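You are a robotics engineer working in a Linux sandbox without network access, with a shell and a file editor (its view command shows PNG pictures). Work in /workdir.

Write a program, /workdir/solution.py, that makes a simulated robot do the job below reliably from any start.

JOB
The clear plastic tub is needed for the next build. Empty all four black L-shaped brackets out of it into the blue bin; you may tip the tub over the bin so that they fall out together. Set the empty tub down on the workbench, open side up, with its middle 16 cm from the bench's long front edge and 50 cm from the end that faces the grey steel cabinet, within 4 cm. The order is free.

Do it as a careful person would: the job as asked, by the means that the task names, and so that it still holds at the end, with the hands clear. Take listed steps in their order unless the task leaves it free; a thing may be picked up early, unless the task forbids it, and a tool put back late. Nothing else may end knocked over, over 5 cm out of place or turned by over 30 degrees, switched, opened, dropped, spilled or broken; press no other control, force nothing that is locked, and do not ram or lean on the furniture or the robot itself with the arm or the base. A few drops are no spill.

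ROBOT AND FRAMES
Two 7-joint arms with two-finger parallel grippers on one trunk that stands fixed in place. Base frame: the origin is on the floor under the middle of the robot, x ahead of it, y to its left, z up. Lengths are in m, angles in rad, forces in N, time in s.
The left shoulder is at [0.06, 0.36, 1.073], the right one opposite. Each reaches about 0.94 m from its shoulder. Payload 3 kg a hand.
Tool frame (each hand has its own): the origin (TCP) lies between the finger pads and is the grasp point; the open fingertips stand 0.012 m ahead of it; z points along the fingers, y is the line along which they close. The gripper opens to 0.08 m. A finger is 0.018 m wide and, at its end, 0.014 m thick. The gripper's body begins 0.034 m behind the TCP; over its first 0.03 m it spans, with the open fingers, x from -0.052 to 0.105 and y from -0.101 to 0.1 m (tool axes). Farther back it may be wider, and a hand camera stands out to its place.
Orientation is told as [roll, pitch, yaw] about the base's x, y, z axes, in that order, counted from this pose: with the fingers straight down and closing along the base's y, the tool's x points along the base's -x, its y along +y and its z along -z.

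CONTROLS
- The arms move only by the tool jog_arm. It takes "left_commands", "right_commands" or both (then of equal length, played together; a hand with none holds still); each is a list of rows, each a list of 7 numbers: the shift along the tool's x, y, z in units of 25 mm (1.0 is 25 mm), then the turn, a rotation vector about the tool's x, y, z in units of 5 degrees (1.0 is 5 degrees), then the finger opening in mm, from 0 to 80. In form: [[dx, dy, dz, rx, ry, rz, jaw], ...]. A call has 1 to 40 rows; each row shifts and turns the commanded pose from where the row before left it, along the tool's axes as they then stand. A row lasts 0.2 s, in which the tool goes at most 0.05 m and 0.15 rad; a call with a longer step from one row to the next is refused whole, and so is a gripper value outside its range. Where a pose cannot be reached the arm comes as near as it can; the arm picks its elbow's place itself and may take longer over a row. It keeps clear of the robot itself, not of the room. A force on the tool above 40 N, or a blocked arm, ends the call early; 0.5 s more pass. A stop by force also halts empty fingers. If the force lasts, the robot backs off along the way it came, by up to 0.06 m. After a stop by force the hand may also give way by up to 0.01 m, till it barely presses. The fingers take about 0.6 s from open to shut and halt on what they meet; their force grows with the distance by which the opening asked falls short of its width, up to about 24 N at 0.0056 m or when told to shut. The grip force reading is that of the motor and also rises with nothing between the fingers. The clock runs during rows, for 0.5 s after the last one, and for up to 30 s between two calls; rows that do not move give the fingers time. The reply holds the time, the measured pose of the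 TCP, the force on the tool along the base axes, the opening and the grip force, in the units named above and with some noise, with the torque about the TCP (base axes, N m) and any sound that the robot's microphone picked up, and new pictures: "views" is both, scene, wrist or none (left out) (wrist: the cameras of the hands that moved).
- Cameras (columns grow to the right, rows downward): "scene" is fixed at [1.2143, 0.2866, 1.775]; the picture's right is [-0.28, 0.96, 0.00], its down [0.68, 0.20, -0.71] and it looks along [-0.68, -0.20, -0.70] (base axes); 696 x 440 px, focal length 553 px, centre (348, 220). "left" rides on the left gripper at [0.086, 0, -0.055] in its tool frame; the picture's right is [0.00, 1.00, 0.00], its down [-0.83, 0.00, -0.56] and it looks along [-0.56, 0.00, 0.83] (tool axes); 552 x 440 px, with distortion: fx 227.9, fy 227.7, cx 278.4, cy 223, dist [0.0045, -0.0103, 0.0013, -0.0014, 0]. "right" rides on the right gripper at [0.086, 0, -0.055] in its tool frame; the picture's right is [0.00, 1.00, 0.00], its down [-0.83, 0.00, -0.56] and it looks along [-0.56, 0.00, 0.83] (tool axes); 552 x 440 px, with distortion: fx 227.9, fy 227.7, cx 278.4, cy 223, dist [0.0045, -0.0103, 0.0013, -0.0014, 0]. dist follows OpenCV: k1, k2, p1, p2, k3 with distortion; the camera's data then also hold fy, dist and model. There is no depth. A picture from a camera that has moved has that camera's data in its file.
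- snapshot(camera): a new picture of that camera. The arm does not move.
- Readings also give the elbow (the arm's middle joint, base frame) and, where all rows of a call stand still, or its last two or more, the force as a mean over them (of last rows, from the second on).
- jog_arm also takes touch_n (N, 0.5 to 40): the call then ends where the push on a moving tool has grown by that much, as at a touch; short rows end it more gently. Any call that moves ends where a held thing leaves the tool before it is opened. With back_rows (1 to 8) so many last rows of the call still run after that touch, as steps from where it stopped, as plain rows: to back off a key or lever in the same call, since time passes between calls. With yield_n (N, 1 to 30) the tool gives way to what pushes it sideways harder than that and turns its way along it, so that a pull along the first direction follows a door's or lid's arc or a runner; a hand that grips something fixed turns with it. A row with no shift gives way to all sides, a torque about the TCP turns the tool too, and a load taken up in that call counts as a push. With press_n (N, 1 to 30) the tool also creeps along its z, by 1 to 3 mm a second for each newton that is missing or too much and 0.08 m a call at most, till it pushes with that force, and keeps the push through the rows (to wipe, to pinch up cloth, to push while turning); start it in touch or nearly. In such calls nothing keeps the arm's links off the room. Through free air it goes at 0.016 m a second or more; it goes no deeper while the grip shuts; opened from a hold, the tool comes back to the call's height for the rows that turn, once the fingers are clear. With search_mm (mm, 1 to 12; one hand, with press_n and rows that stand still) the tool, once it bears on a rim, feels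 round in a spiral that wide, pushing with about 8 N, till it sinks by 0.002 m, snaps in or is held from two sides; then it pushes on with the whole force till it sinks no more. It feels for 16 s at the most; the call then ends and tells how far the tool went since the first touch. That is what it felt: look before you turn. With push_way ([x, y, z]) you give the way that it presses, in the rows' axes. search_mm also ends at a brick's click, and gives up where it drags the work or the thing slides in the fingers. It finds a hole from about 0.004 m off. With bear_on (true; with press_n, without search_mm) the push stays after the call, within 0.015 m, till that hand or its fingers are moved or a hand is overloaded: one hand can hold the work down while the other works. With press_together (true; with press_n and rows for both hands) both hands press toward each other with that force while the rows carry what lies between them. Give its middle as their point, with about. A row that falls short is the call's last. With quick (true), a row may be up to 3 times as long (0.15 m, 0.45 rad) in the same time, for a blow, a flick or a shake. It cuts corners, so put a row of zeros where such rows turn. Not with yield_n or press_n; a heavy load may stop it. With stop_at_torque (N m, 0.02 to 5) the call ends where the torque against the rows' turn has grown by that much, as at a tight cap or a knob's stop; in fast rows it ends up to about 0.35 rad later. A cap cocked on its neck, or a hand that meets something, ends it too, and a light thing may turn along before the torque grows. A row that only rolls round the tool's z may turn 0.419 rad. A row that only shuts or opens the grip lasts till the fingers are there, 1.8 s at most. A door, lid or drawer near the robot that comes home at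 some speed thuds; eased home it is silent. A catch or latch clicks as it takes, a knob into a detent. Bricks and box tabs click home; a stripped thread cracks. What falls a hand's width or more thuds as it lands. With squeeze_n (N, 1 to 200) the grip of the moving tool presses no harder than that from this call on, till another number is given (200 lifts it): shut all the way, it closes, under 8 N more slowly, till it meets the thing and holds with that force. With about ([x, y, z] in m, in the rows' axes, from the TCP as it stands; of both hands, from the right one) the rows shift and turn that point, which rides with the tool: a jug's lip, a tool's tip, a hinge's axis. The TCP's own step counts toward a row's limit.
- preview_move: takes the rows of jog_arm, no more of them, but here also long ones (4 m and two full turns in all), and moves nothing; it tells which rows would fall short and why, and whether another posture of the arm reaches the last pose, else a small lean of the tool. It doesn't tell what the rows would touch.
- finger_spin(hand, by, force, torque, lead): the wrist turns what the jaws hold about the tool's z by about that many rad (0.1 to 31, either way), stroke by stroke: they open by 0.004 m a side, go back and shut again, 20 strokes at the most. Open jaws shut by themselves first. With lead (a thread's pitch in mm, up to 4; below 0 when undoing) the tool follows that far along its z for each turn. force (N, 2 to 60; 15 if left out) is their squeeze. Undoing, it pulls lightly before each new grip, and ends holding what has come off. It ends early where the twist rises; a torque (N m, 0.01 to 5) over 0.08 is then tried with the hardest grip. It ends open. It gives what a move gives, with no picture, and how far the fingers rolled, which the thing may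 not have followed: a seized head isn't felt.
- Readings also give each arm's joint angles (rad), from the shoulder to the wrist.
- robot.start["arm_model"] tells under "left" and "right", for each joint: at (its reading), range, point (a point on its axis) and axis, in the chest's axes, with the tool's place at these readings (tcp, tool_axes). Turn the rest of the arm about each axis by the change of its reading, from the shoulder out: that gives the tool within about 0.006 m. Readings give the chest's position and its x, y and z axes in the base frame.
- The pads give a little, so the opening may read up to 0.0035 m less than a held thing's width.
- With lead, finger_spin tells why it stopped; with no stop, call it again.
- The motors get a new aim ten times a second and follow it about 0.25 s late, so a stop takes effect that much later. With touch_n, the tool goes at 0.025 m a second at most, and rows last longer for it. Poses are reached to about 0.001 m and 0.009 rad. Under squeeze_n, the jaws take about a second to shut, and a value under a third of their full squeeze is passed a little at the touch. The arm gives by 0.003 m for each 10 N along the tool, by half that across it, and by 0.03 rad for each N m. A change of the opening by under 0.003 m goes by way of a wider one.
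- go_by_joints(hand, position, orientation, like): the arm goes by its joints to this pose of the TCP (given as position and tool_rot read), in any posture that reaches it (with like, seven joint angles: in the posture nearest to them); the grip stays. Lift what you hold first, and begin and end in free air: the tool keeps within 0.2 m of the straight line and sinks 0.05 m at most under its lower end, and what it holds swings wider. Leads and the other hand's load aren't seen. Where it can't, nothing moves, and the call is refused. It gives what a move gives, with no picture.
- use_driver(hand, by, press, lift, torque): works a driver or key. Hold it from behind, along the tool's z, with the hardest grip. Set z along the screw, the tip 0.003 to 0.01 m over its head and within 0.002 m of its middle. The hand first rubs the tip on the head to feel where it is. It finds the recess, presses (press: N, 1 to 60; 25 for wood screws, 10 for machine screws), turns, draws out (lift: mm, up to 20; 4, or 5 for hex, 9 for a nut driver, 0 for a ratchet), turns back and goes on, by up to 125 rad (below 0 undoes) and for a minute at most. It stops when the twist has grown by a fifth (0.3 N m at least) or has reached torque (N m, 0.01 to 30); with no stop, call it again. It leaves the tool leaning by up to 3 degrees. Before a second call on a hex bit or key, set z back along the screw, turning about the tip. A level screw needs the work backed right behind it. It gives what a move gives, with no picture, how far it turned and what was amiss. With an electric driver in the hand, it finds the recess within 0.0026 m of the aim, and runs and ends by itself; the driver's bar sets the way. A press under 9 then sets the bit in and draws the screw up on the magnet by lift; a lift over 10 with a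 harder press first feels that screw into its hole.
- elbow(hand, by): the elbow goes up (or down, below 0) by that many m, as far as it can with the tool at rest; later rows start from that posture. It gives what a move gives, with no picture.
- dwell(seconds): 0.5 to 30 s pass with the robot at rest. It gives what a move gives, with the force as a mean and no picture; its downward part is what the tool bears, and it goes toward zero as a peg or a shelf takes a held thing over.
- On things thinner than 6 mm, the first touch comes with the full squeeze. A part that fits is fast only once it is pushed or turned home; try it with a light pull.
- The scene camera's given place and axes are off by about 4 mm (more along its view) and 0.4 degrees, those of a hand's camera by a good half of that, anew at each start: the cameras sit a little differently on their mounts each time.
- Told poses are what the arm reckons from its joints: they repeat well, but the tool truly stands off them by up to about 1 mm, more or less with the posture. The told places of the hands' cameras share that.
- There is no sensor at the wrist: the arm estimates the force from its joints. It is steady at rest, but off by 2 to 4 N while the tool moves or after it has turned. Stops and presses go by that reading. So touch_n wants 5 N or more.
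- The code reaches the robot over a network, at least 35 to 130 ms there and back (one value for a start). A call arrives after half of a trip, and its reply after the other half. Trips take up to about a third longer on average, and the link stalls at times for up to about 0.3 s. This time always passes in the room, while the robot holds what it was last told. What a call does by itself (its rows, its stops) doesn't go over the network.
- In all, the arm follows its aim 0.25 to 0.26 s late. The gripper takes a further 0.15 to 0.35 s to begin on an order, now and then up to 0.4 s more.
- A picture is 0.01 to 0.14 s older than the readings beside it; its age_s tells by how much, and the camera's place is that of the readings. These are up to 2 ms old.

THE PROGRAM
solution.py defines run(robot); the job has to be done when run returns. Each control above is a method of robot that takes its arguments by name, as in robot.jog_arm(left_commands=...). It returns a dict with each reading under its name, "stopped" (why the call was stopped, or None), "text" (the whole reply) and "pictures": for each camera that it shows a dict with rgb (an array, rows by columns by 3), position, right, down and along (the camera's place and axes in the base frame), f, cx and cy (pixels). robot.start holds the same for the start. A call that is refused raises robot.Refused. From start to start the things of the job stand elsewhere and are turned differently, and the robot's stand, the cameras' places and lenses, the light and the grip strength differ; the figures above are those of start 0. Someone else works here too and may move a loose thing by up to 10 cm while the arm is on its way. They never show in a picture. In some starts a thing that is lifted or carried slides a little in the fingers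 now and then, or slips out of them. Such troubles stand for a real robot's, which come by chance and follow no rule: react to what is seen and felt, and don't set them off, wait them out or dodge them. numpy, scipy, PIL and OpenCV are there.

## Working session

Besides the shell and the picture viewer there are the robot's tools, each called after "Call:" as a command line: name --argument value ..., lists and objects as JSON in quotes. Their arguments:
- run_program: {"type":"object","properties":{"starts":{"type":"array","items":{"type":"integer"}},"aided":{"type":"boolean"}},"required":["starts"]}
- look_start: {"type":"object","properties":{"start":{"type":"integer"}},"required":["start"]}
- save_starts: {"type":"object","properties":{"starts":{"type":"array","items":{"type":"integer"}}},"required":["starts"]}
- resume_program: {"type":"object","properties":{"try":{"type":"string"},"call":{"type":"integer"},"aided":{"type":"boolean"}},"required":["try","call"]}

Start 0 reads:
time: 0.0
left_position: [0.5288, 0.4418, 1.3342]
left_tool_rot: [0.0, 0.0, -0.002]
left_force: [0.0, 0.0, 0.0]
left_ft_torque: [0.0, 0.0, 0.0]
left_grip_width: 0.08
left_grip_force: 0.0
left_joint angles: [-0.141, -0.188, -0.028, 1.6, -0.005, 1.73, -0.169]
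left_elbow: [0.081, 0.365, 1.3991]
right_position: [0.4097, -0.0261, 1.334]
right_tool_rot: [0.0, 0.002, 0.0]
right_force: [0.0, 0.0, 0.0]
right_ft_torque: [0.0, 0.0, 0.0]
right_grip_width: 0.08
right_grip_force: 0.0
right_joint angles: [0.641, -0.166, 0.106, 1.574, 0.019, 1.733, 0.749]
right_elbow: [0.0781, -0.336, 1.398]
chest position: [-0.0003, -0.0, 1.073]
chest axes: [[1.0, -0.0002, 0.0], [0.0002, 1.0, 0.0], [0.0, 0.0, 1.0]]
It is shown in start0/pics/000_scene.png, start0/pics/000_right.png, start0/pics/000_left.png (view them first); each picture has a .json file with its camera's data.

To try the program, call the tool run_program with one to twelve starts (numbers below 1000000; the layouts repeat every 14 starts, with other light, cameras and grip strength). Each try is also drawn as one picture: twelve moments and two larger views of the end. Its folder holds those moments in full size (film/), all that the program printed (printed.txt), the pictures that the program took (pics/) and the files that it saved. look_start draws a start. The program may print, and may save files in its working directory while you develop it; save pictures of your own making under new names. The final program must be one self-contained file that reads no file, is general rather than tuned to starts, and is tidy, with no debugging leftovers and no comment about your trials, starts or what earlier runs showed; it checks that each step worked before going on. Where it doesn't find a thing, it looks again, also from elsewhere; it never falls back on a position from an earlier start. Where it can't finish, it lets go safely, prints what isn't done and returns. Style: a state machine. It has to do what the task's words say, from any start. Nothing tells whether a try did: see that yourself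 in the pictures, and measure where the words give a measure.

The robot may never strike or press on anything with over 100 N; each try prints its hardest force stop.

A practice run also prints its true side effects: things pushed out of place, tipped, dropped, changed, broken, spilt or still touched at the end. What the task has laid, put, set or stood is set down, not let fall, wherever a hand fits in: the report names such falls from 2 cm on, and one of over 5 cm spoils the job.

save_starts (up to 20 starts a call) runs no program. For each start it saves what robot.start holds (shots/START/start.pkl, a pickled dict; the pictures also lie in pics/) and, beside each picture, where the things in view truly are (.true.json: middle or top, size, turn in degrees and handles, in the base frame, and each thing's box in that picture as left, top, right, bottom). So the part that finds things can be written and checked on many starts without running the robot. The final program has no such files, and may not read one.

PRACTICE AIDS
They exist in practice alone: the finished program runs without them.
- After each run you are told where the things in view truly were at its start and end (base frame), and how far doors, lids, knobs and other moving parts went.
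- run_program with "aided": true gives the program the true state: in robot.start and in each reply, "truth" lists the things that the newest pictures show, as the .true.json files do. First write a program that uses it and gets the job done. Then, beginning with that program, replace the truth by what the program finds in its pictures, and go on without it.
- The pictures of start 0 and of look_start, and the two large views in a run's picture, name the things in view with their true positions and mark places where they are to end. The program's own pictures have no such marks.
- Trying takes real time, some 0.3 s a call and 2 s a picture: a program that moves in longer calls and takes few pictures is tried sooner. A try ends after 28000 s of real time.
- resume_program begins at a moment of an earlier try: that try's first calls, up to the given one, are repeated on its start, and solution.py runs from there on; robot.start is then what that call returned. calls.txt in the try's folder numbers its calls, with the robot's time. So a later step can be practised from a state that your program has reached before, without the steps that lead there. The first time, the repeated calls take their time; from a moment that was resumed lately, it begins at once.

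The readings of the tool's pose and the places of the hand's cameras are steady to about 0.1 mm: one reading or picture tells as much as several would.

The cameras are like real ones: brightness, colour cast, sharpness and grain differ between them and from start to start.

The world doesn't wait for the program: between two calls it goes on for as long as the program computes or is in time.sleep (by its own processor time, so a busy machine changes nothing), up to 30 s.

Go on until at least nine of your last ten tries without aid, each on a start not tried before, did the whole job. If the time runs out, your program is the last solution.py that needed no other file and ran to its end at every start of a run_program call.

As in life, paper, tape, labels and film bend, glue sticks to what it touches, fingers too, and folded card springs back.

```bash
cd /workdir; ls -laR . | head -50; cat start0/pics/*.json; nproc; python3 -c "import cv2, scipy, numpy; print(cv2.__version__, scipy.__version__, numpy.__version__)"
```

```text
.:
total 16
drwxr-xr-x  4 agent agent 4096 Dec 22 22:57 .
drwxr-xr-x 22 root  root  4096 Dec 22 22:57 ..
drwxr-xr-x  2 agent agent 4096 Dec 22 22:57 pics
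drwxr-xr-x  3 agent agent 4096 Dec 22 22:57 start0

./pics:
total 8
drwxr-xr-x 2 agent agent 4096 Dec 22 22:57 .
drwxr-xr-x 4 agent agent 4096 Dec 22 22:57 ..

./start0:
total 12
drwxr-xr-x 3 agent agent 4096 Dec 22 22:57 .
drwxr-xr-x 4 agent agent 4096 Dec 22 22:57 ..
drwxr-xr-x 2 agent agent 4096 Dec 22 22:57 pics

./start0/pics:
total 1128
drwxr-xr-x 2 agent agent   4096 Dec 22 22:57 .
drwxr-xr-x 3 agent agent   4096 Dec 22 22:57 ..
-rw-r--r-- 1 agent agent    273 Jan  1  1970 000_left.json
-rw-r--r-- 1 agent agent 347303 Jan  1  1970 000_left.png
-rw-r--r-- 1 agent agent    271 Jan  1  1970 000_right.json
-rw-r--r-- 1 agent agent 339437 Jan  1  1970 000_right.png
-rw-r--r-- 1 agent agent    197 Jan  1  1970 000_scene.json
-rw-r--r-- 1 agent agent 444952 Jan  1  1970 000_scene.png
{"position": [0.443, 0.4427, 1.3891], "right": [0.0007, 1.0, -0.0002], "down": [0.827, -0.0005, 0.5622], "along": [0.5622, -0.0005, -0.827], "f": 227.9, "cx": 278.4, "cy": 223.0, "fy": 227.7, "dist": [0.0045, -0.0103, 0.0013, -0.0014, 0], "model": "radial", "age_s": 0.043}{"position": [0.323, -0.025, 1.3884], "right": [0.0, 1.0, -0.0009], "down": [0.8277, 0.0004, 0.5612], "along": [0.5612, -0.0007, -0.8277], "f": 227.9, "cx": 278.4, "cy": 223.0, "fy": 227.7, "dist": [0.0045, -0.0103, 0.0013, -0.0014, 0], "model": "radial", "age_s": 0.028}{"position": [1.2143, 0.2866, 1.775], "right": [-0.2774, 0.9607, 0.0], "down": [0.6769, 0.1955, -0.7097], "along": [-0.6818, -0.1969, -0.7045], "f": 553.0, "cx": 348.0, "cy": 220.0, "age_s": 0.051}2
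4.12.0 1.16.1 2.3.5
```

View /workdir/start0/pics/000_scene.png

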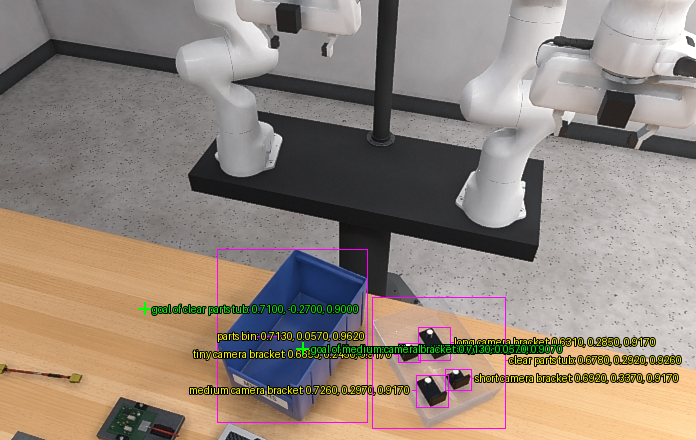

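View /workdir/start0/pics/000_right.png

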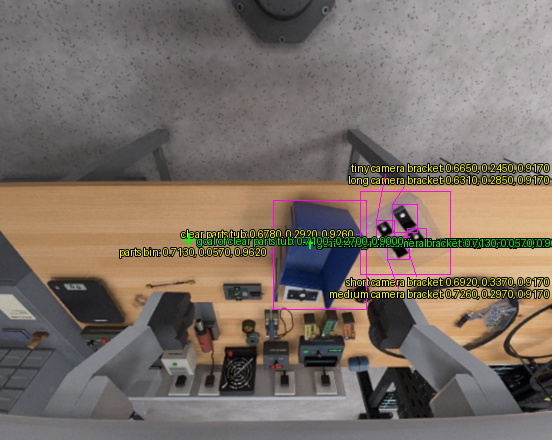

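View /workdir/start0/pics/000_left.png

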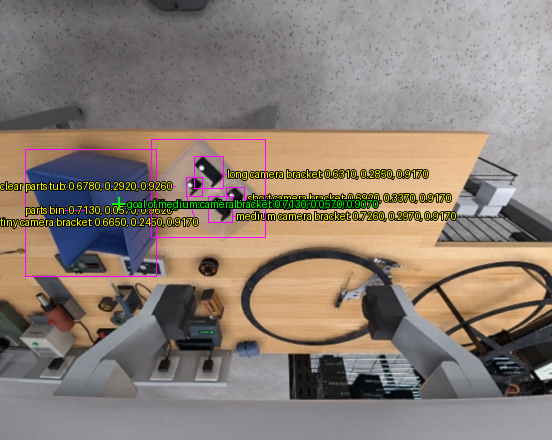

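Call:
save_starts --starts '[0,1,2,3,4,5,6,7,8,9,10,11,12,13,14,15,16,17,18,19]'

```text
shots/0: start.pkl, pics/000_scene.true.json, pics/000_right.true.json, pics/000_left.true.json
shots/1: start.pkl, pics/000_scene.true.json, pics/000_right.true.json, pics/000_left.true.json
shots/2: start.pkl, pics/000_scene.true.json, pics/000_right.true.json, pics/000_left.true.json
shots/3: start.pkl, pics/000_scene.true.json, pics/000_right.true.json, pics/000_left.true.json
shots/4: start.pkl, pics/000_scene.true.json, pics/000_right.true.json, pics/000_left.true.json
shots/5: start.pkl, pics/000_scene.true.json, pics/000_right.true.json, pics/000_left.true.json
shots/6: start.pkl, pics/000_scene.true.json, pics/000_right.true.json, pics/000_left.true.json
shots/7: start.pkl, pics/000_scene.true.json, pics/000_right.true.json, pics/000_left.true.json
shots/8: start.pkl, pics/000_scene.true.json, pics/000_right.true.json, pics/000_left.true.json
shots/9: start.pkl, pics/000_scene.true.json, pics/000_right.true.json, pics/000_left.true.json
shots/10: start.pkl, pics/000_scene.true.json, pics/000_right.true.json, pics/000_left.true.json
shots/11: start.pkl, pics/000_scene.true.json, pics/000_right.true.json, pics/000_left.true.json
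shots/12: start.pkl, pics/000_scene.true.json, pics/000_right.true.json, pics/000_left.true.json
shots/13: start.pkl, pics/000_scene.true.json, pics/000_right.true.json, pics/000_left.true.json
shots/14: start.pkl, pics/000_scene.true.json, pics/000_right.true.json, pics/000_left.true.json
shots/15: start.pkl, pics/000_scene.true.json, pics/000_right.true.json, pics/000_left.true.json
shots/16: start.pkl, pics/000_scene.true.json, pics/000_right.true.json, pics/000_left.true.json
shots/17: start.pkl, pics/000_scene.true.json, pics/000_right.true.json, pics/000_left.true.json
shots/18: start.pkl, pics/000_scene.true.json, pics/000_right.true.json, pics/000_left.true.json
shots/19: start.pkl, pics/000_scene.true.json, pics/000_right.true.json, pics/000_left.true.json
```

```bash
cd /workdir; ls shots/0 shots/0/pics; cat shots/0/pics/000_scene.true.json; echo; cat shots/0/pics/000_right.true.json; echo; python3 -c "
import pickle
d=pickle.load(open('shots/0/start.pkl','rb'))
for k,v in d.items():
    if k=='pictures':
        for c,p in v.items(): print(c,{a:(b if a!='rgb' else b.shape) for a,b in p.items()})
    else: print(k,repr(v))
"
```

```text
shots/0:
pics
start.pkl

shots/0/pics:
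000_left.json
000_left.png
000_left.true.json
000_right.json
000_right.png
000_right.true.json
000_scene.json
000_scene.png
000_scene.true.json
{"time_s": 0.0, "things": [{"name": "short camera bracket", "centre": [0.692, 0.337, 0.917], "size": [0.03, 0.03, 0.026], "yaw": -140.0, "tilt": 0, "foot_top_z": [0.904, 0.93], "box": [445, 369, 471, 390]}, {"name": "parts bin", "centre": [0.713, 0.057, 0.962], "size": [0.15, 0.235, 0.125], "yaw": 78.0, "tilt": 0, "foot_top_z": [0.9, 1.025], "handles": [[0.825, 0.033, 0.965]], "box": [217, 249, 367, 422]}, {"name": "long camera bracket", "centre": [0.631, 0.285, 0.917], "size": [0.06, 0.03, 0.026], "yaw": -140.0, "tilt": 0, "foot_top_z": [0.904, 0.93], "box": [418, 327, 450, 360]}, {"name": "tiny camera bracket", "centre": [0.665, 0.245, 0.917], "size": [0.025, 0.03, 0.026], "yaw": -140.0, "tilt": 0, "foot_top_z": [0.904, 0.93], "box": [398, 343, 420, 362]}, {"name": "medium camera bracket", "centre": [0.726, 0.297, 0.917], "size": [0.05, 0.03, 0.026], "yaw": -140.0, "tilt": 0, "foot_top_z": [0.904, 0.93], "box": [416, 375, 448, 407]}, {"name": "clear parts tub", "centre": [0.678, 0.292, 0.926], "size": [0.2, 0.145, 0.052], "yaw": -140.0, "tilt": 0, "foot_top_z": [0.9, 0.952], "box": [372, 297, 505, 428]}, {"name": "workbench front strip", "top": [0.69, 0.07, 0.9], "size": [1.24, 0.26], "yaw": -90.0}]}
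{"time_s": 0.0, "things": [{"name": "short camera bracket", "centre": [0.692, 0.337, 0.917], "size": [0.03, 0.03, 0.026], "yaw": -140.0, "tilt": 0, "foot_top_z": [0.904, 0.93], "box": [407, 228, 426, 247]}, {"name": "parts bin", "centre": [0.713, 0.057, 0.962], "size": [0.15, 0.235, 0.125], "yaw": 78.0, "tilt": 0, "foot_top_z": [0.9, 1.025], "handles": [[0.825, 0.033, 0.965]], "box": [273, 200, 366, 309]}, {"name": "long camera bracket", "centre": [0.631, 0.285, 0.917], "size": [0.06, 0.03, 0.026], "yaw": -140.0, "tilt": 0, "foot_top_z": [0.904, 0.93], "box": [392, 204, 417, 232]}, {"name": "tiny camera bracket", "centre": [0.665, 0.245, 0.917], "size": [0.025, 0.03, 0.026], "yaw": -140.0, "tilt": 0, "foot_top_z": [0.904, 0.93], "box": [376, 220, 394, 238]}, {"name": "medium camera bracket", "centre": [0.726, 0.297, 0.917], "size": [0.05, 0.03, 0.026], "yaw": -140.0, "tilt": 0, "foot_top_z": [0.904, 0.93], "box": [387, 236, 409, 259]}, {"name": "clear parts tub", "centre": [0.678, 0.292, 0.926], "size": [0.2, 0.145, 0.052], "yaw": -140.0, "tilt": 0, "foot_top_z": [0.9, 0.952], "box": [360, 191, 450, 274]}, {"name": "workbench front strip", "top": [0.69, 0.07, 0.9], "size": [1.24, 0.26], "yaw": -90.0}]}
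stopped None
text 'time: 0.0\nleft_position: [0.5288, 0.4418, 1.3342]\nleft_tool_rot: [0.0, 0.0, -0.002]\nleft_force: [0.0, 0.0, 0.0]\nleft_ft_torque: [0.0, 0.0, 0.0]\nleft_grip_width: 0.08\nleft_grip_force: 0.0\nleft_joint angles: [-0.141, -0.188, -0.028, 1.6, -0.005, 1.73, -0.169]\nleft_elbow: [0.081, 0.365, 1.3991]\nright_position: [0.4097, -0.0261, 1.334]\nright_tool_rot: [0.0, 0.002, 0.0]\nright_force: [0.0, 0.0, 0.0]\nright_ft_torque: [0.0, 0.0, 0.0]\nright_grip_width: 0.08\nright_grip_force: 0.0\nright_joint angles: [0.641, -0.166, 0.106, 1.574, 0.019, 1.733, 0.749]\nright_elbow: [0.0781, -0.336, 1.398]\nchest position: [-0.0003, -0.0, 1.073]\nchest axes: [[1.0, -0.0002, 0.0], [0.0002, 1.0, 0.0], [0.0, 0.0, 1.0]]'
time 0.0
left_position [0.5288, 0.4418, 1.3342]
left_tool_rot [0.0, 0.0, -0.002]
left_force [0.0, 0.0, 0.0]
left_ft_torque [0.0, 0.0, 0.0]
left_grip_width 0.08
left_grip_force 0.0
left_joint angles [-0.141, -0.188, -0.028, 1.6, -0.005, 1.73, -0.169]
left_elbow [0.081, 0.365, 1.3991]
right_position [0.4097, -0.0261, 1.334]
right_tool_rot [0.0, 0.002, 0.0]
right_force [0.0, 0.0, 0.0]
right_ft_torque [0.0, 0.0, 0.0]
right_grip_width 0.08
right_grip_force 0.0
right_joint angles [0.641, -0.166, 0.106, 1.574, 0.019, 1.733, 0.749]
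right_elbow [0.0781, -0.336, 1.398]
chest position [-0.0003, -0.0, 1.073]
chest axes [[1.0, -0.0002, 0.0], [0.0002, 1.0, 0.0], [0.0, 0.0, 1.0]]
scene {'position': array([1.2143, 0.2866, 1.775 ]), 'right': array([-0.2774,  0.9607,  0.    ]), 'down': array([ 0.6769,  0.1955, -0.7097]), 'along': array([-0.6818, -0.1969, -0.7045]), 'f': 553.0, 'cx': 348.0, 'cy': 220.0, 'age_s': 0.051, 'rgb': (440, 696, 3)}
right {'position': array([ 0.323 , -0.025 ,  1.3884]), 'right': array([ 0.e+00,  1.e+00, -9.e-04]), 'down': array([8.277e-01, 4.000e-04, 5.612e-01]), 'along': array([ 5.612e-01, -7.000e-04, -8.277e-01]), 'f': 227.9, 'cx': 278.4, 'cy': 223.0, 'fy': 227.7, 'dist': array([ 0.0045, -0.0103,  0.0013, -0.0014,  0.    ]), 'model': 'radial', 'age_s': 0.028, 'rgb': (440, 552, 3)}
left {'position': array([0.443 , 0.4427, 1.3891]), 'right': array([ 7.e-04,  1.e+00, -2.e-04]), 'down': array([ 8.270e-01, -5.000e-04,  5.622e-01]), 'along': array([ 5.622e-01, -5.000e-04, -8.270e-01]), 'f': 227.9, 'cx': 278.4, 'cy': 223.0, 'fy': 227.7, 'dist': array([ 0.0045, -0.0103,  0.0013, -0.0014,  0.    ]), 'model': 'radial', 'age_s': 0.043, 'rgb': (440, 552, 3)}
arm_model {'left': {'at': [-0.14085, -0.18867, -0.0274, 1.59994, -0.00524, 1.73032, -0.1693], 'range': [[-2.86234, 2.86234], [-1.72788, 1.72788], [-2.86234, 2.86234], [0.10472, 3.03687], [-2.86234, 2.86234], [-0.57596, 3.12414], [-3.64774, 2.07694]], 'point': [[0.06, 0.36, 0.0], [0.06, 0.36, 0.0], [0.0013, 0.3517, 0.3104], [0.0812, 0.3653, 0.3259], [0.4419, 0.4271, 0.4683], [0.4419, 0.4271, 0.4683], [0.5287, 0.4419, 0.3613]], 'axis': [[0.0, 0.0, -1.0], [-0.1403, 0.9901, 0.0], [0.1858, 0.0263, -0.9822], [-0.1669, 0.986, -0.0051], [-0.9733, -0.1656, -0.1588], [-0.1678, 0.9858, 0.0], [0.0001, 0.0, 1.0]], 'slides': [False, False, False, False,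 False, False, False], 'tcp': [0.5287, 0.4419, 0.2613], 'tool_axes': [[-1.0, 0.0007, 0.0001], [0.0007, 1.0, 0.0], [-0.0001, 0.0, -1.0]]}, 'right': {'at': [0.63984, -0.16528, 0.10629, 1.57499, 0.0185, 1.73241, 0.74787], 'range': [[-2.86234, 2.86234], [-1.72788, 1.72788], [-2.86234, 2.86234], [0.10472, 3.03687], [-2.86234, 2.86234], [-0.57596, 3.12414], [-3.64774, 2.07694]], 'point': [[0.06, -0.36, 0.0], [0.06, -0.36, 0.0], [0.0183, -0.391, 0.3117], [0.078, -0.3357, 0.3252], [0.3453, -0.0859, 0.4679], [0.3453, -0.0859, 0.4679], [0.4097, -0.0261, 0.3608]], 'axis': [[0.0, 0.0, 1.0], [-0.597, 0.8022, 0.0], [-0.132, -0.0983, 0.9864], [-0.6776, 0.7352, -0.0175], [0.724, 0.6711, 0.1595], [-0.6799, 0.7333, 0.0008], [-0.0015, -0.0004, -1.0]], 'slides': [False, False, False, False, False, False, False], 'tcp': [0.4095, -0.0261, 0.2608], 'tool_axes': [[-1.0, 0.0002, 0.0015], [0.0002, 1.0, -0.0004], [-0.0015, -0.0004, -1.0]]}}
```

```bash
cd /workdir; python3 -c "
import json,pickle,numpy as np
for s in range(20):
    T={}
    for c in ['scene','left','right']:
        for t in json.load(open(f'shots/{s}/pics/000_{c}.true.json'))['things']:
            T.setdefault(t['name'],t)
    d=pickle.load(open(f'shots/{s}/start.pkl','rb'))
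    print(s,'L',d['left_position'],d['left_tool_rot'],'R',d['right_position'],d['right_tool_rot'],'cam',d['pictures']['scene']['position'],d['pictures']['scene']['f'],d['chest position'])
    for n in sorted(T):
        t=T[n]
        if 'bracket' in n and s>2: continue
        print('    ',n,t.get('centre',t.get('top')),t['size'],t['yaw'])
"
mkdir -p view; python3 -c "
from PIL import Image
for c,w,h in [('scene',696,440),('left',552,440),('right',552,440)]:
  for k in range(2):
    im=Image.new('RGB',(w*3,h*3))
    for i in range(9):
        s=k*9+i
        im.paste(Image.open(f'shots/{s}/pics/000_{c}.png'),((i%3)*w,(i//3)*h))
    im.save(f'view/{c}_{k}.png')
"
```

```text
0 L [0.5288, 0.4418, 1.3342] [0.0, 0.0, -0.002] R [0.4097, -0.0261, 1.334] [0.0, 0.002, 0.0] cam [1.2143 0.2866 1.775 ] 553.0 [-0.0003, -0.0, 1.073]
     clear parts tub [0.678, 0.292, 0.926] [0.2, 0.145, 0.052] -140.0
     long camera bracket [0.631, 0.285, 0.917] [0.06, 0.03, 0.026] -140.0
     medium camera bracket [0.726, 0.297, 0.917] [0.05, 0.03, 0.026] -140.0
     parts bin [0.713, 0.057, 0.962] [0.15, 0.235, 0.125] 78.0
     short camera bracket [0.692, 0.337, 0.917] [0.03, 0.03, 0.026] -140.0
     tiny camera bracket [0.665, 0.245, 0.917] [0.025, 0.03, 0.026] -140.0
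     workbench front strip [0.69, 0.07, 0.9] [1.24, 0.26] -90.0
1 L [0.5106, 0.3484, 1.3036] [0.002, 0.0, -0.002] R [0.4809, -0.0632, 1.2771] [0.0, 0.0, 0.0] cam [0.7949 0.7194 1.6641] 464.4 [-0.0001, -0.0001, 1.0728]
     clear parts tub [0.763, 0.312, 0.926] [0.2, 0.145, 0.052] 19.0
     long camera bracket [0.809, 0.301, 0.917] [0.06, 0.03, 0.026] 19.0
     medium camera bracket [0.717, 0.325, 0.917] [0.05, 0.03, 0.026] 19.0
     parts bin [0.829, -0.018, 0.962] [0.15, 0.235, 0.125] 2.0
     short camera bracket [0.733, 0.275, 0.917] [0.03, 0.03, 0.026] 19.0
     tiny camera bracket [0.792, 0.35, 0.917] [0.025, 0.03, 0.026] 19.0
     workbench front strip [0.74, 0.07, 0.9] [1.24, 0.26] -90.0
2 L [0.5942, 0.3697, 1.261] [0.0, 0.0, 0.0] R [0.4736, -0.106, 1.3284] [0.002, 0.0, 0.0] cam [ 1.1941 -0.0938  1.7479] 604.4 [0.0001, -0.0, 1.0731]
     clear parts tub [0.7, 0.258, 0.926] [0.2, 0.145, 0.052] -81.0
     long camera bracket [0.681, 0.215, 0.917] [0.06, 0.03, 0.026] -81.0
     medium camera bracket [0.721, 0.302, 0.917] [0.05, 0.03, 0.026] -81.0
     parts bin [0.686, -0.05, 0.962] [0.15, 0.235, 0.125] -96.0
     short camera bracket [0.669, 0.294, 0.917] [0.03, 0.03, 0.026] -82.0
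     tiny camera bracket [0.733, 0.222, 0.917] [0.025, 0.03, 0.026] -82.0
     workbench front strip [0.64, 0.07, 0.9] [1.24, 0.26] -90.0
3 L [0.4526, 0.3009, 1.2749] [0.0, 0.0, 0.0] R [0.4694, -0.1219, 1.3158] [0.0, 0.0, 0.0] cam [ 1.2056 -0.3139  1.6329] 604.4 [-0.0001, -0.0, 1.073]
     clear parts tub [0.633, 0.281, 0.926] [0.2, 0.145, 0.052] -91.0
     parts bin [0.634, -0.026, 0.962] [0.15, 0.235, 0.125] 14.0
     workbench front strip [0.64, 0.02, 0.9] [1.24, 0.26] -90.0
4 L [0.4855, 0.4033, 1.2649] [0.0, 0.0, -0.002] R [0.4833, -0.0457, 1.3306] [0.002, 0.0, 0.002] cam [1.2071 0.24   1.7266] 603.0 [0.0001, -0.0001, 1.073]
     clear parts tub [0.65, 0.28, 0.926] [0.2, 0.145, 0.052] 99.0
     parts bin [0.728, 0.074, 0.962] [0.15, 0.235, 0.125] 90.0
     workbench front strip [0.69, 0.07, 0.9] [1.24, 0.26] -90.0
5 L [0.4189, 0.3311, 1.3001] [0.0, -0.002, 0.002] R [0.4767, -0.0901, 1.2531] [0.0, 0.0, 0.0] cam [0.7736 0.6748 1.6386] 548.0 [0.0001, -0.0, 1.0733]
     clear parts tub [0.649, 0.221, 0.926] [0.2, 0.145, 0.052] 0.0
     parts bin [0.708, 0.013, 0.962] [0.15, 0.235, 0.125] -104.0
     workbench front strip [0.69, 0.07, 0.9] [1.24, 0.26] -90.0
6 L [0.4287, 0.3292, 1.3175] [0.0, 0.0, 0.0] R [0.4836, -0.0384, 1.2752] [0.0, 0.0, 0.0] cam [0.7706 0.6417 1.7292] 461.6 [0.0001, 0.0001, 1.0731]
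     clear parts tub [0.735, 0.324, 0.926] [0.2, 0.145, 0.052] 2.0
     parts bin [0.684, 0.015, 0.962] [0.15, 0.235, 0.125] 63.0
     workbench front strip [0.69, 0.12, 0.9] [1.24, 0.26] -90.0
7 L [0.404, 0.3269, 1.3461] [-0.002, 0.0, 0.0] R [0.5101, -0.1255, 1.3336] [0.0, 0.0, 0.0] cam [ 1.0462 -0.4105  1.7328] 429.5 [-0.0, -0.0001, 1.0731]
     clear parts tub [0.71, 0.29, 0.926] [0.2, 0.145, 0.052] -54.0
     parts bin [0.75, 0.01, 0.962] [0.15, 0.235, 0.125] -100.0
     workbench front strip [0.74, 0.12, 0.9] [1.24, 0.26] -90.0
8 L [0.5375, 0.3046, 1.3115] [0.0, 0.0, 0.0] R [0.4814, -0.0605, 1.3312] [0.0, 0.0, 0.0] cam [0.8464 0.7153 1.5869] 472.7 [-0.0, 0.0002, 1.0729]
     clear parts tub [0.698, 0.262, 0.926] [0.2, 0.145, 0.052] -148.0
     parts bin [0.696, -0.007, 0.962] [0.15, 0.235, 0.125] 119.0
     workbench front strip [0.69, 0.07, 0.9] [1.24, 0.26] -90.0
9 L [0.5049, 0.3732, 1.3459] [0.002, -0.002, -0.004] R [0.4712, -0.1153, 1.3354] [0.0, 0.0, 0.0] cam [ 0.9276 -0.7918  2.0337] 577.4 [0.0002, 0.0001, 1.0728]
     clear parts tub [0.803, 0.288, 0.926] [0.2, 0.145, 0.052] 86.0
     parts bin [0.824, -0.029, 0.962] [0.15, 0.235, 0.125] -7.0
     workbench front strip [0.74, 0.07, 0.9] [1.24, 0.26] -90.0
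10 L [0.4851, 0.381, 1.3403] [0.0, 0.0, 0.0] R [0.4778, -0.0868, 1.3331] [-0.002, 0.0, 0.002] cam [ 1.3004 -0.1165  1.6237] 597.8 [0.0001, -0.0002, 1.073]
     clear parts tub [0.64, 0.336, 0.926] [0.2, 0.145, 0.052] 38.0
     parts bin [0.649, 0.014, 0.962] [0.15, 0.235, 0.125] -78.0
     workbench front strip [0.69, 0.07, 0.9] [1.24, 0.26] -90.0
11 L [0.5459, 0.2789, 1.2845] [0.0, 0.0, -0.002] R [0.5395, -0.1213, 1.3051] [0.0, 0.0, 0.0] cam [ 1.1881 -0.0886  1.6595] 604.4 [0.0001, 0.0, 1.0728]
     clear parts tub [0.651, 0.203, 0.926] [0.2, 0.145, 0.052] 15.0
     parts bin [0.658, -0.03, 0.962] [0.15, 0.235, 0.125] 111.0
     workbench front strip [0.64, 0.07, 0.9] [1.24, 0.26] -90.0
12 L [0.596, 0.3366, 1.3149] [0.0, 0.0, 0.0] R [0.465, -0.1371, 1.3248] [0.0, -0.002, 0.002] cam [ 0.8542 -0.5976  1.6946] 439.5 [0.0001, 0.0001, 1.073]
     clear parts tub [0.74, 0.275, 0.926] [0.2, 0.145, 0.052] 36.0
     parts bin [0.791, -0.03, 0.962] [0.15, 0.235, 0.125] -93.0
     workbench front strip [0.74, 0.07, 0.9] [1.24, 0.26] -90.0
13 L [0.4988, 0.3615, 1.3052] [0.0, 0.0, 0.0] R [0.4797, -0.0733, 1.3181] [0.0, 0.0, 0.0] cam [1.0356 0.6326 1.56  ] 511.9 [-0.0001, 0.0, 1.0729]
     clear parts tub [0.633, 0.292, 0.926] [0.2, 0.145, 0.052] -163.0
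     parts bin [0.718, 0.005, 0.962] [0.15, 0.235, 0.125] 167.0
14 L [0.5362, 0.4331, 1.2552] [0.0, 0.0, 0.0] R [0.4801, -0.0682, 1.2925] [0.0, 0.0, 0.002] cam [ 1.0167 -0.5038  1.6967] 496.1 [-0.0002, -0.0001, 1.073]
     clear parts tub [0.678, 0.292, 0.926] [0.2, 0.145, 0.052] -140.0
     parts bin [0.713, 0.057, 0.962] [0.15, 0.235, 0.125] 78.0
     workbench front strip [0.69, 0.07, 0.9] [1.24, 0.26] -90.0
15 L [0.5019, 0.4084, 1.2825] [0.0, 0.0, -0.002] R [0.4777, -0.0857, 1.3319] [0.0, 0.002, 0.0] cam [0.8811 0.8377 2.0623] 604.4 [-0.0, 0.0001, 1.0729]
     clear parts tub [0.763, 0.312, 0.926] [0.2, 0.145, 0.052] 19.0
     parts bin [0.829, -0.018, 0.962] [0.15, 0.235, 0.125] 2.0
     workbench front strip [0.74, 0.07, 0.9] [1.24, 0.26] -90.0
16 L [0.4457, 0.3512, 1.3273] [-0.002, 0.002, 0.0] R [0.4794, -0.0744, 1.2837] [0.0, 0.0, 0.0] cam [ 1.2254 -0.1355  1.7328] 551.1 [0.0, -0.0, 1.0729]
     clear parts tub [0.7, 0.258, 0.926] [0.2, 0.145, 0.052] -82.0
     parts bin [0.686, -0.05, 0.962] [0.15, 0.235, 0.125] -96.0
     workbench front strip [0.64, 0.07, 0.9] [1.24, 0.26] -90.0
17 L [0.5065, 0.446, 1.2954] [0.0, 0.0, 0.0] R [0.4809, -0.0689, 1.3182] [0.0, 0.0, -0.002] cam [ 1.0804 -0.5404  1.591 ] 506.5 [-0.0, 0.0, 1.0728]
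     clear parts tub [0.633, 0.281, 0.926] [0.2, 0.145, 0.052] -90.0
     parts bin [0.634, -0.026, 0.962] [0.15, 0.235, 0.125] 14.0
     workbench front strip [0.64, 0.02, 0.9] [1.24, 0.26] -90.0
18 L [0.4381, 0.3144, 1.3456] [0.0, 0.0, 0.0] R [0.5529, -0.0892, 1.2471] [0.0, 0.0, 0.0] cam [1.2358 0.122  1.7234] 587.5 [-0.0002, 0.0001, 1.0731]
     clear parts tub [0.65, 0.28, 0.926] [0.2, 0.145, 0.052] 99.0
     parts bin [0.728, 0.074, 0.962] [0.15, 0.235, 0.125] 90.0
     workbench front strip [0.69, 0.07, 0.9] [1.24, 0.26] -90.0
19 L [0.517, 0.2786, 1.2401] [0.0, 0.0, 0.0] R [0.477, -0.0898, 1.2669] [0.0, 0.0, 0.0] cam [ 1.2793 -0.1679  1.5551] 604.4 [0.0002, -0.0, 1.073]
     clear parts tub [0.649, 0.221, 0.926] [0.2, 0.145, 0.052] 0.0
     parts bin [0.708, 0.013, 0.962] [0.15, 0.235, 0.125] -104.0
     workbench front strip [0.69, 0.07, 0.9] [1.24, 0.26] -90.0
```

View /workdir/view/scene_0.png

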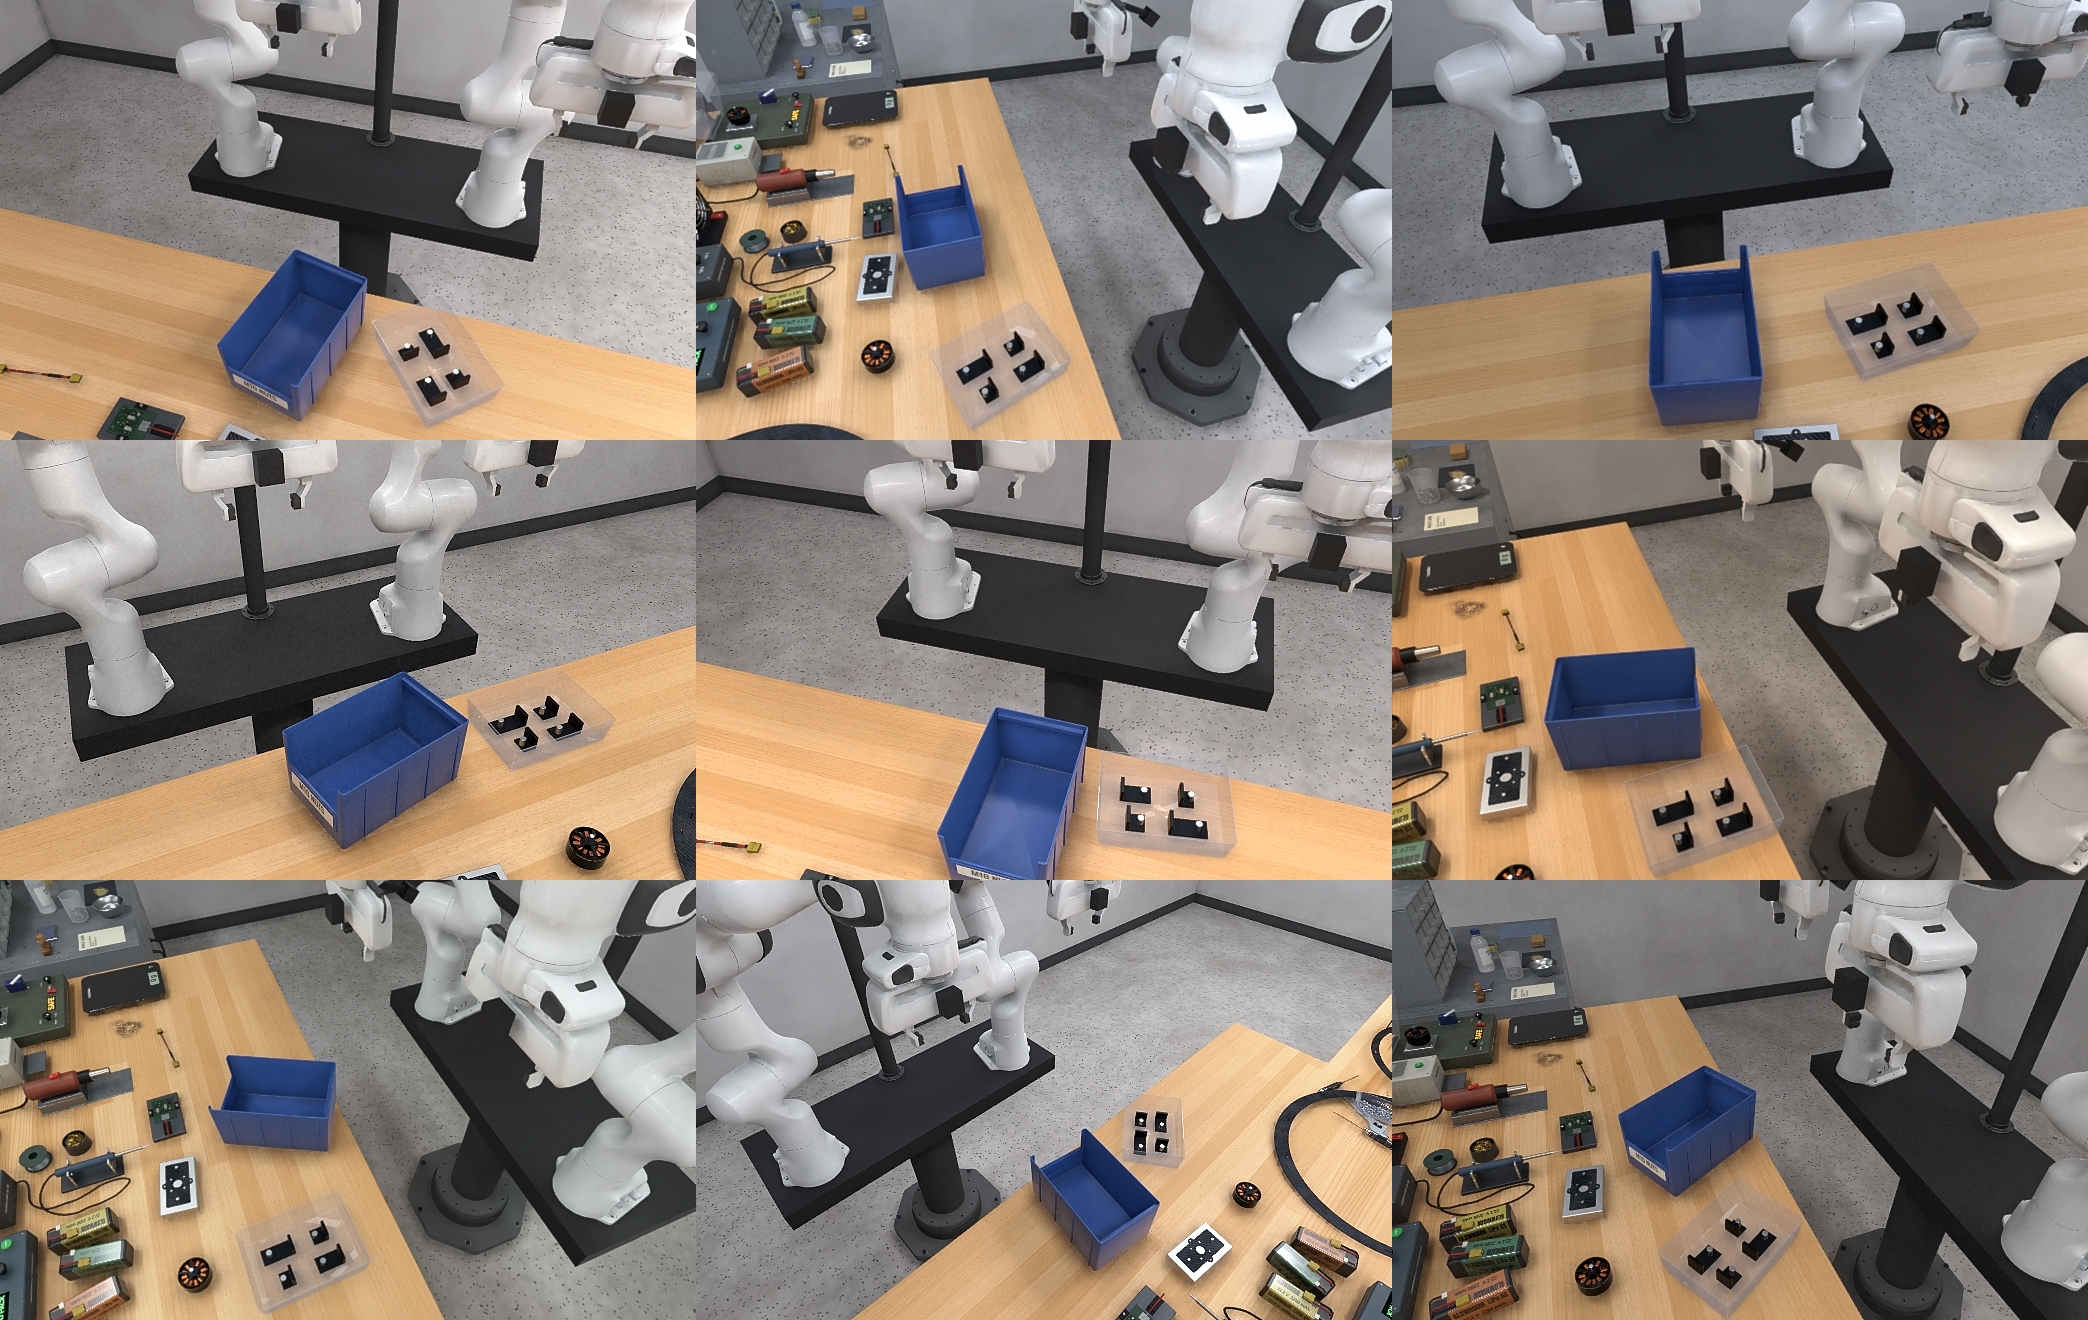

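View /workdir/view/right_0.png

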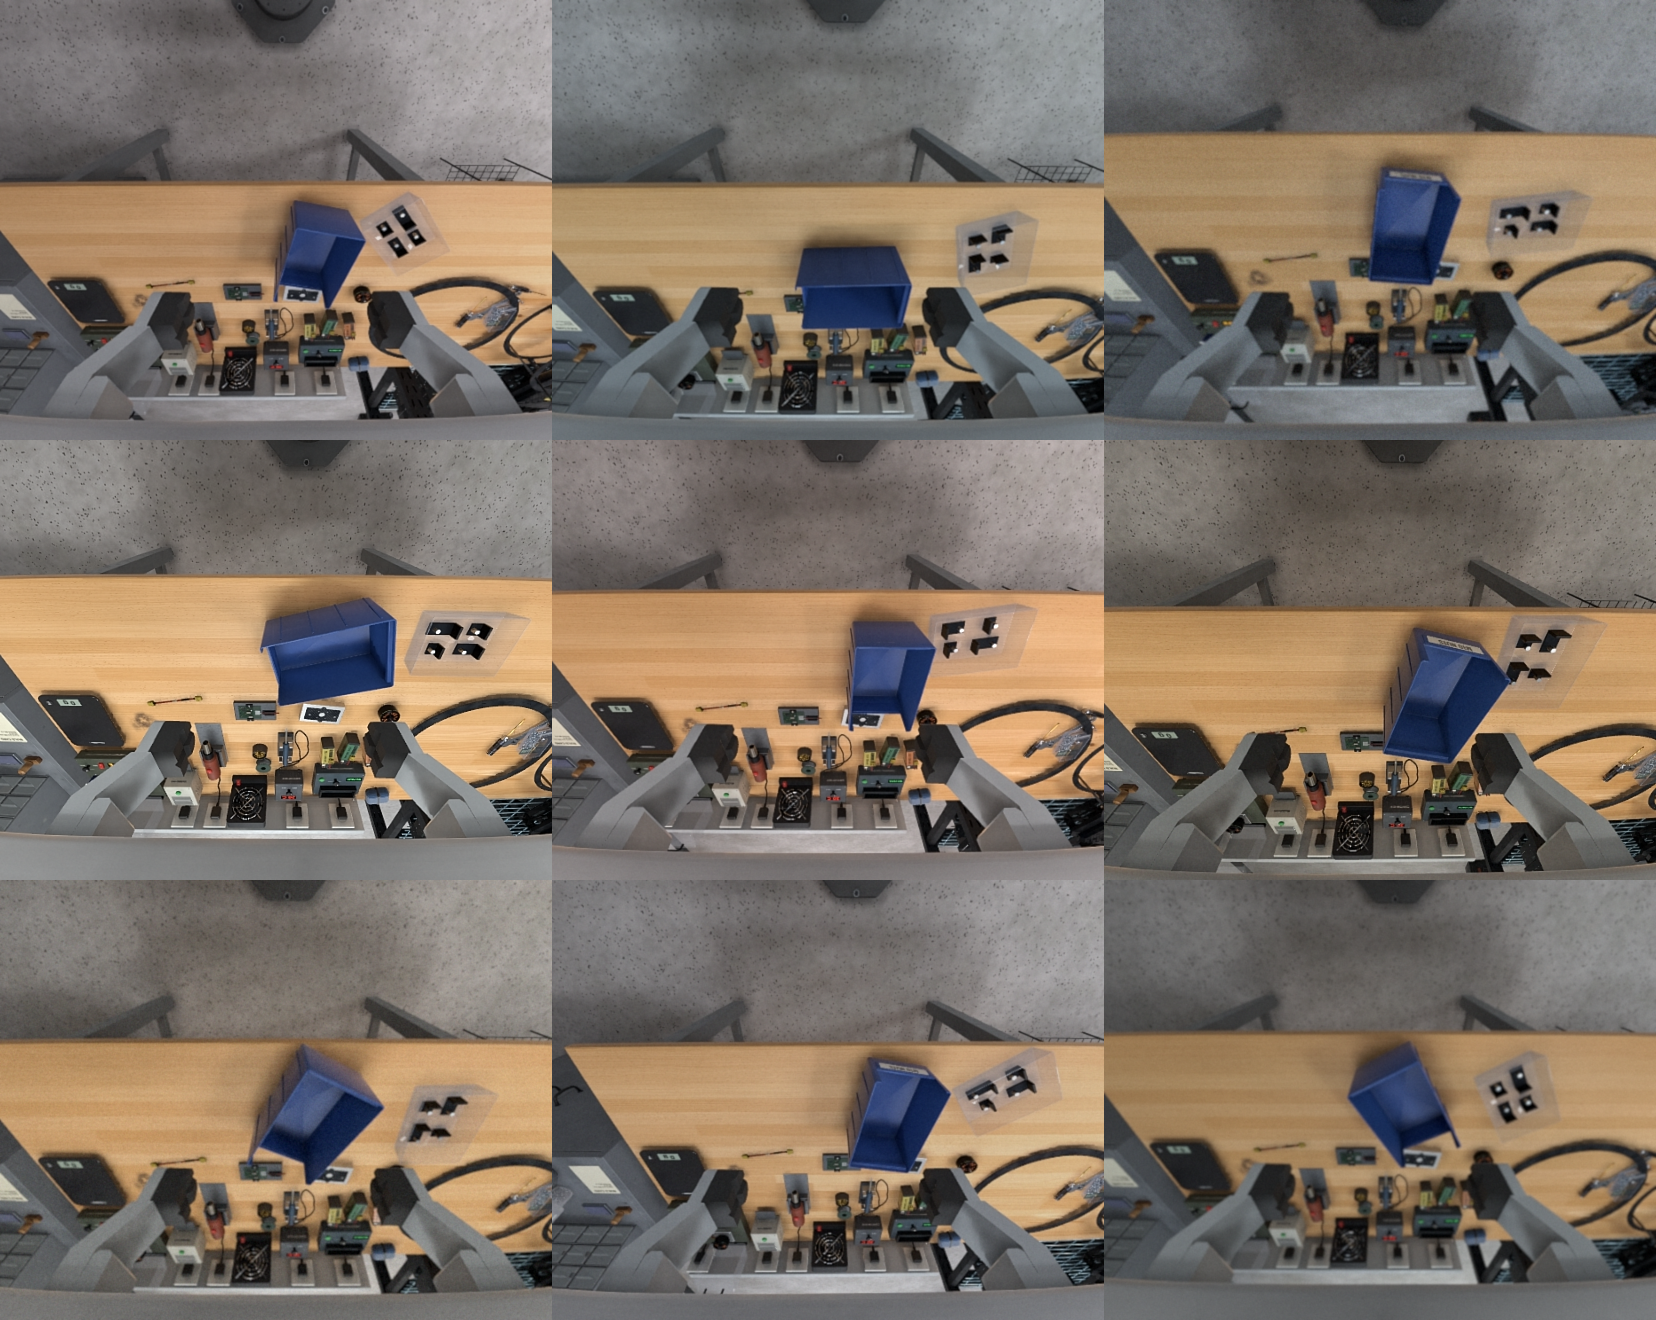

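```bash
cd /workdir; python3 -c "
from PIL import Image
import json
def crop(s,c,name,pad=15,size=520):
    im=Image.open(f'shots/{s}/pics/000_{c}.png')
    for t in json.load(open(f'shots/{s}/pics/000_{c}.true.json'))['things']:
        if t['name']==name:
            l,tp,r,b=t['box']; cx=(l+r)/2; cy=(tp+b)/2; h=max(r-l,b-tp)/2+pad
            return im.crop((int(cx-h),int(cy-h),int(cx+h),int(cy+h))).resize((size,size),Image.BICUBIC)
    return Image.new('RGB',(size,size))
for name,f in [('clear parts tub','tub'),('parts bin','bin')]:
    im=Image.new('RGB',(520*3,520*2))
    for i,s in enumerate([3,4,5,10,11,13]):
        im.paste(crop(s,'scene',name),((i%3)*520,(i//3)*520))
    im.save(f'view/{f}.png')
"
```

```text
(no output)
```

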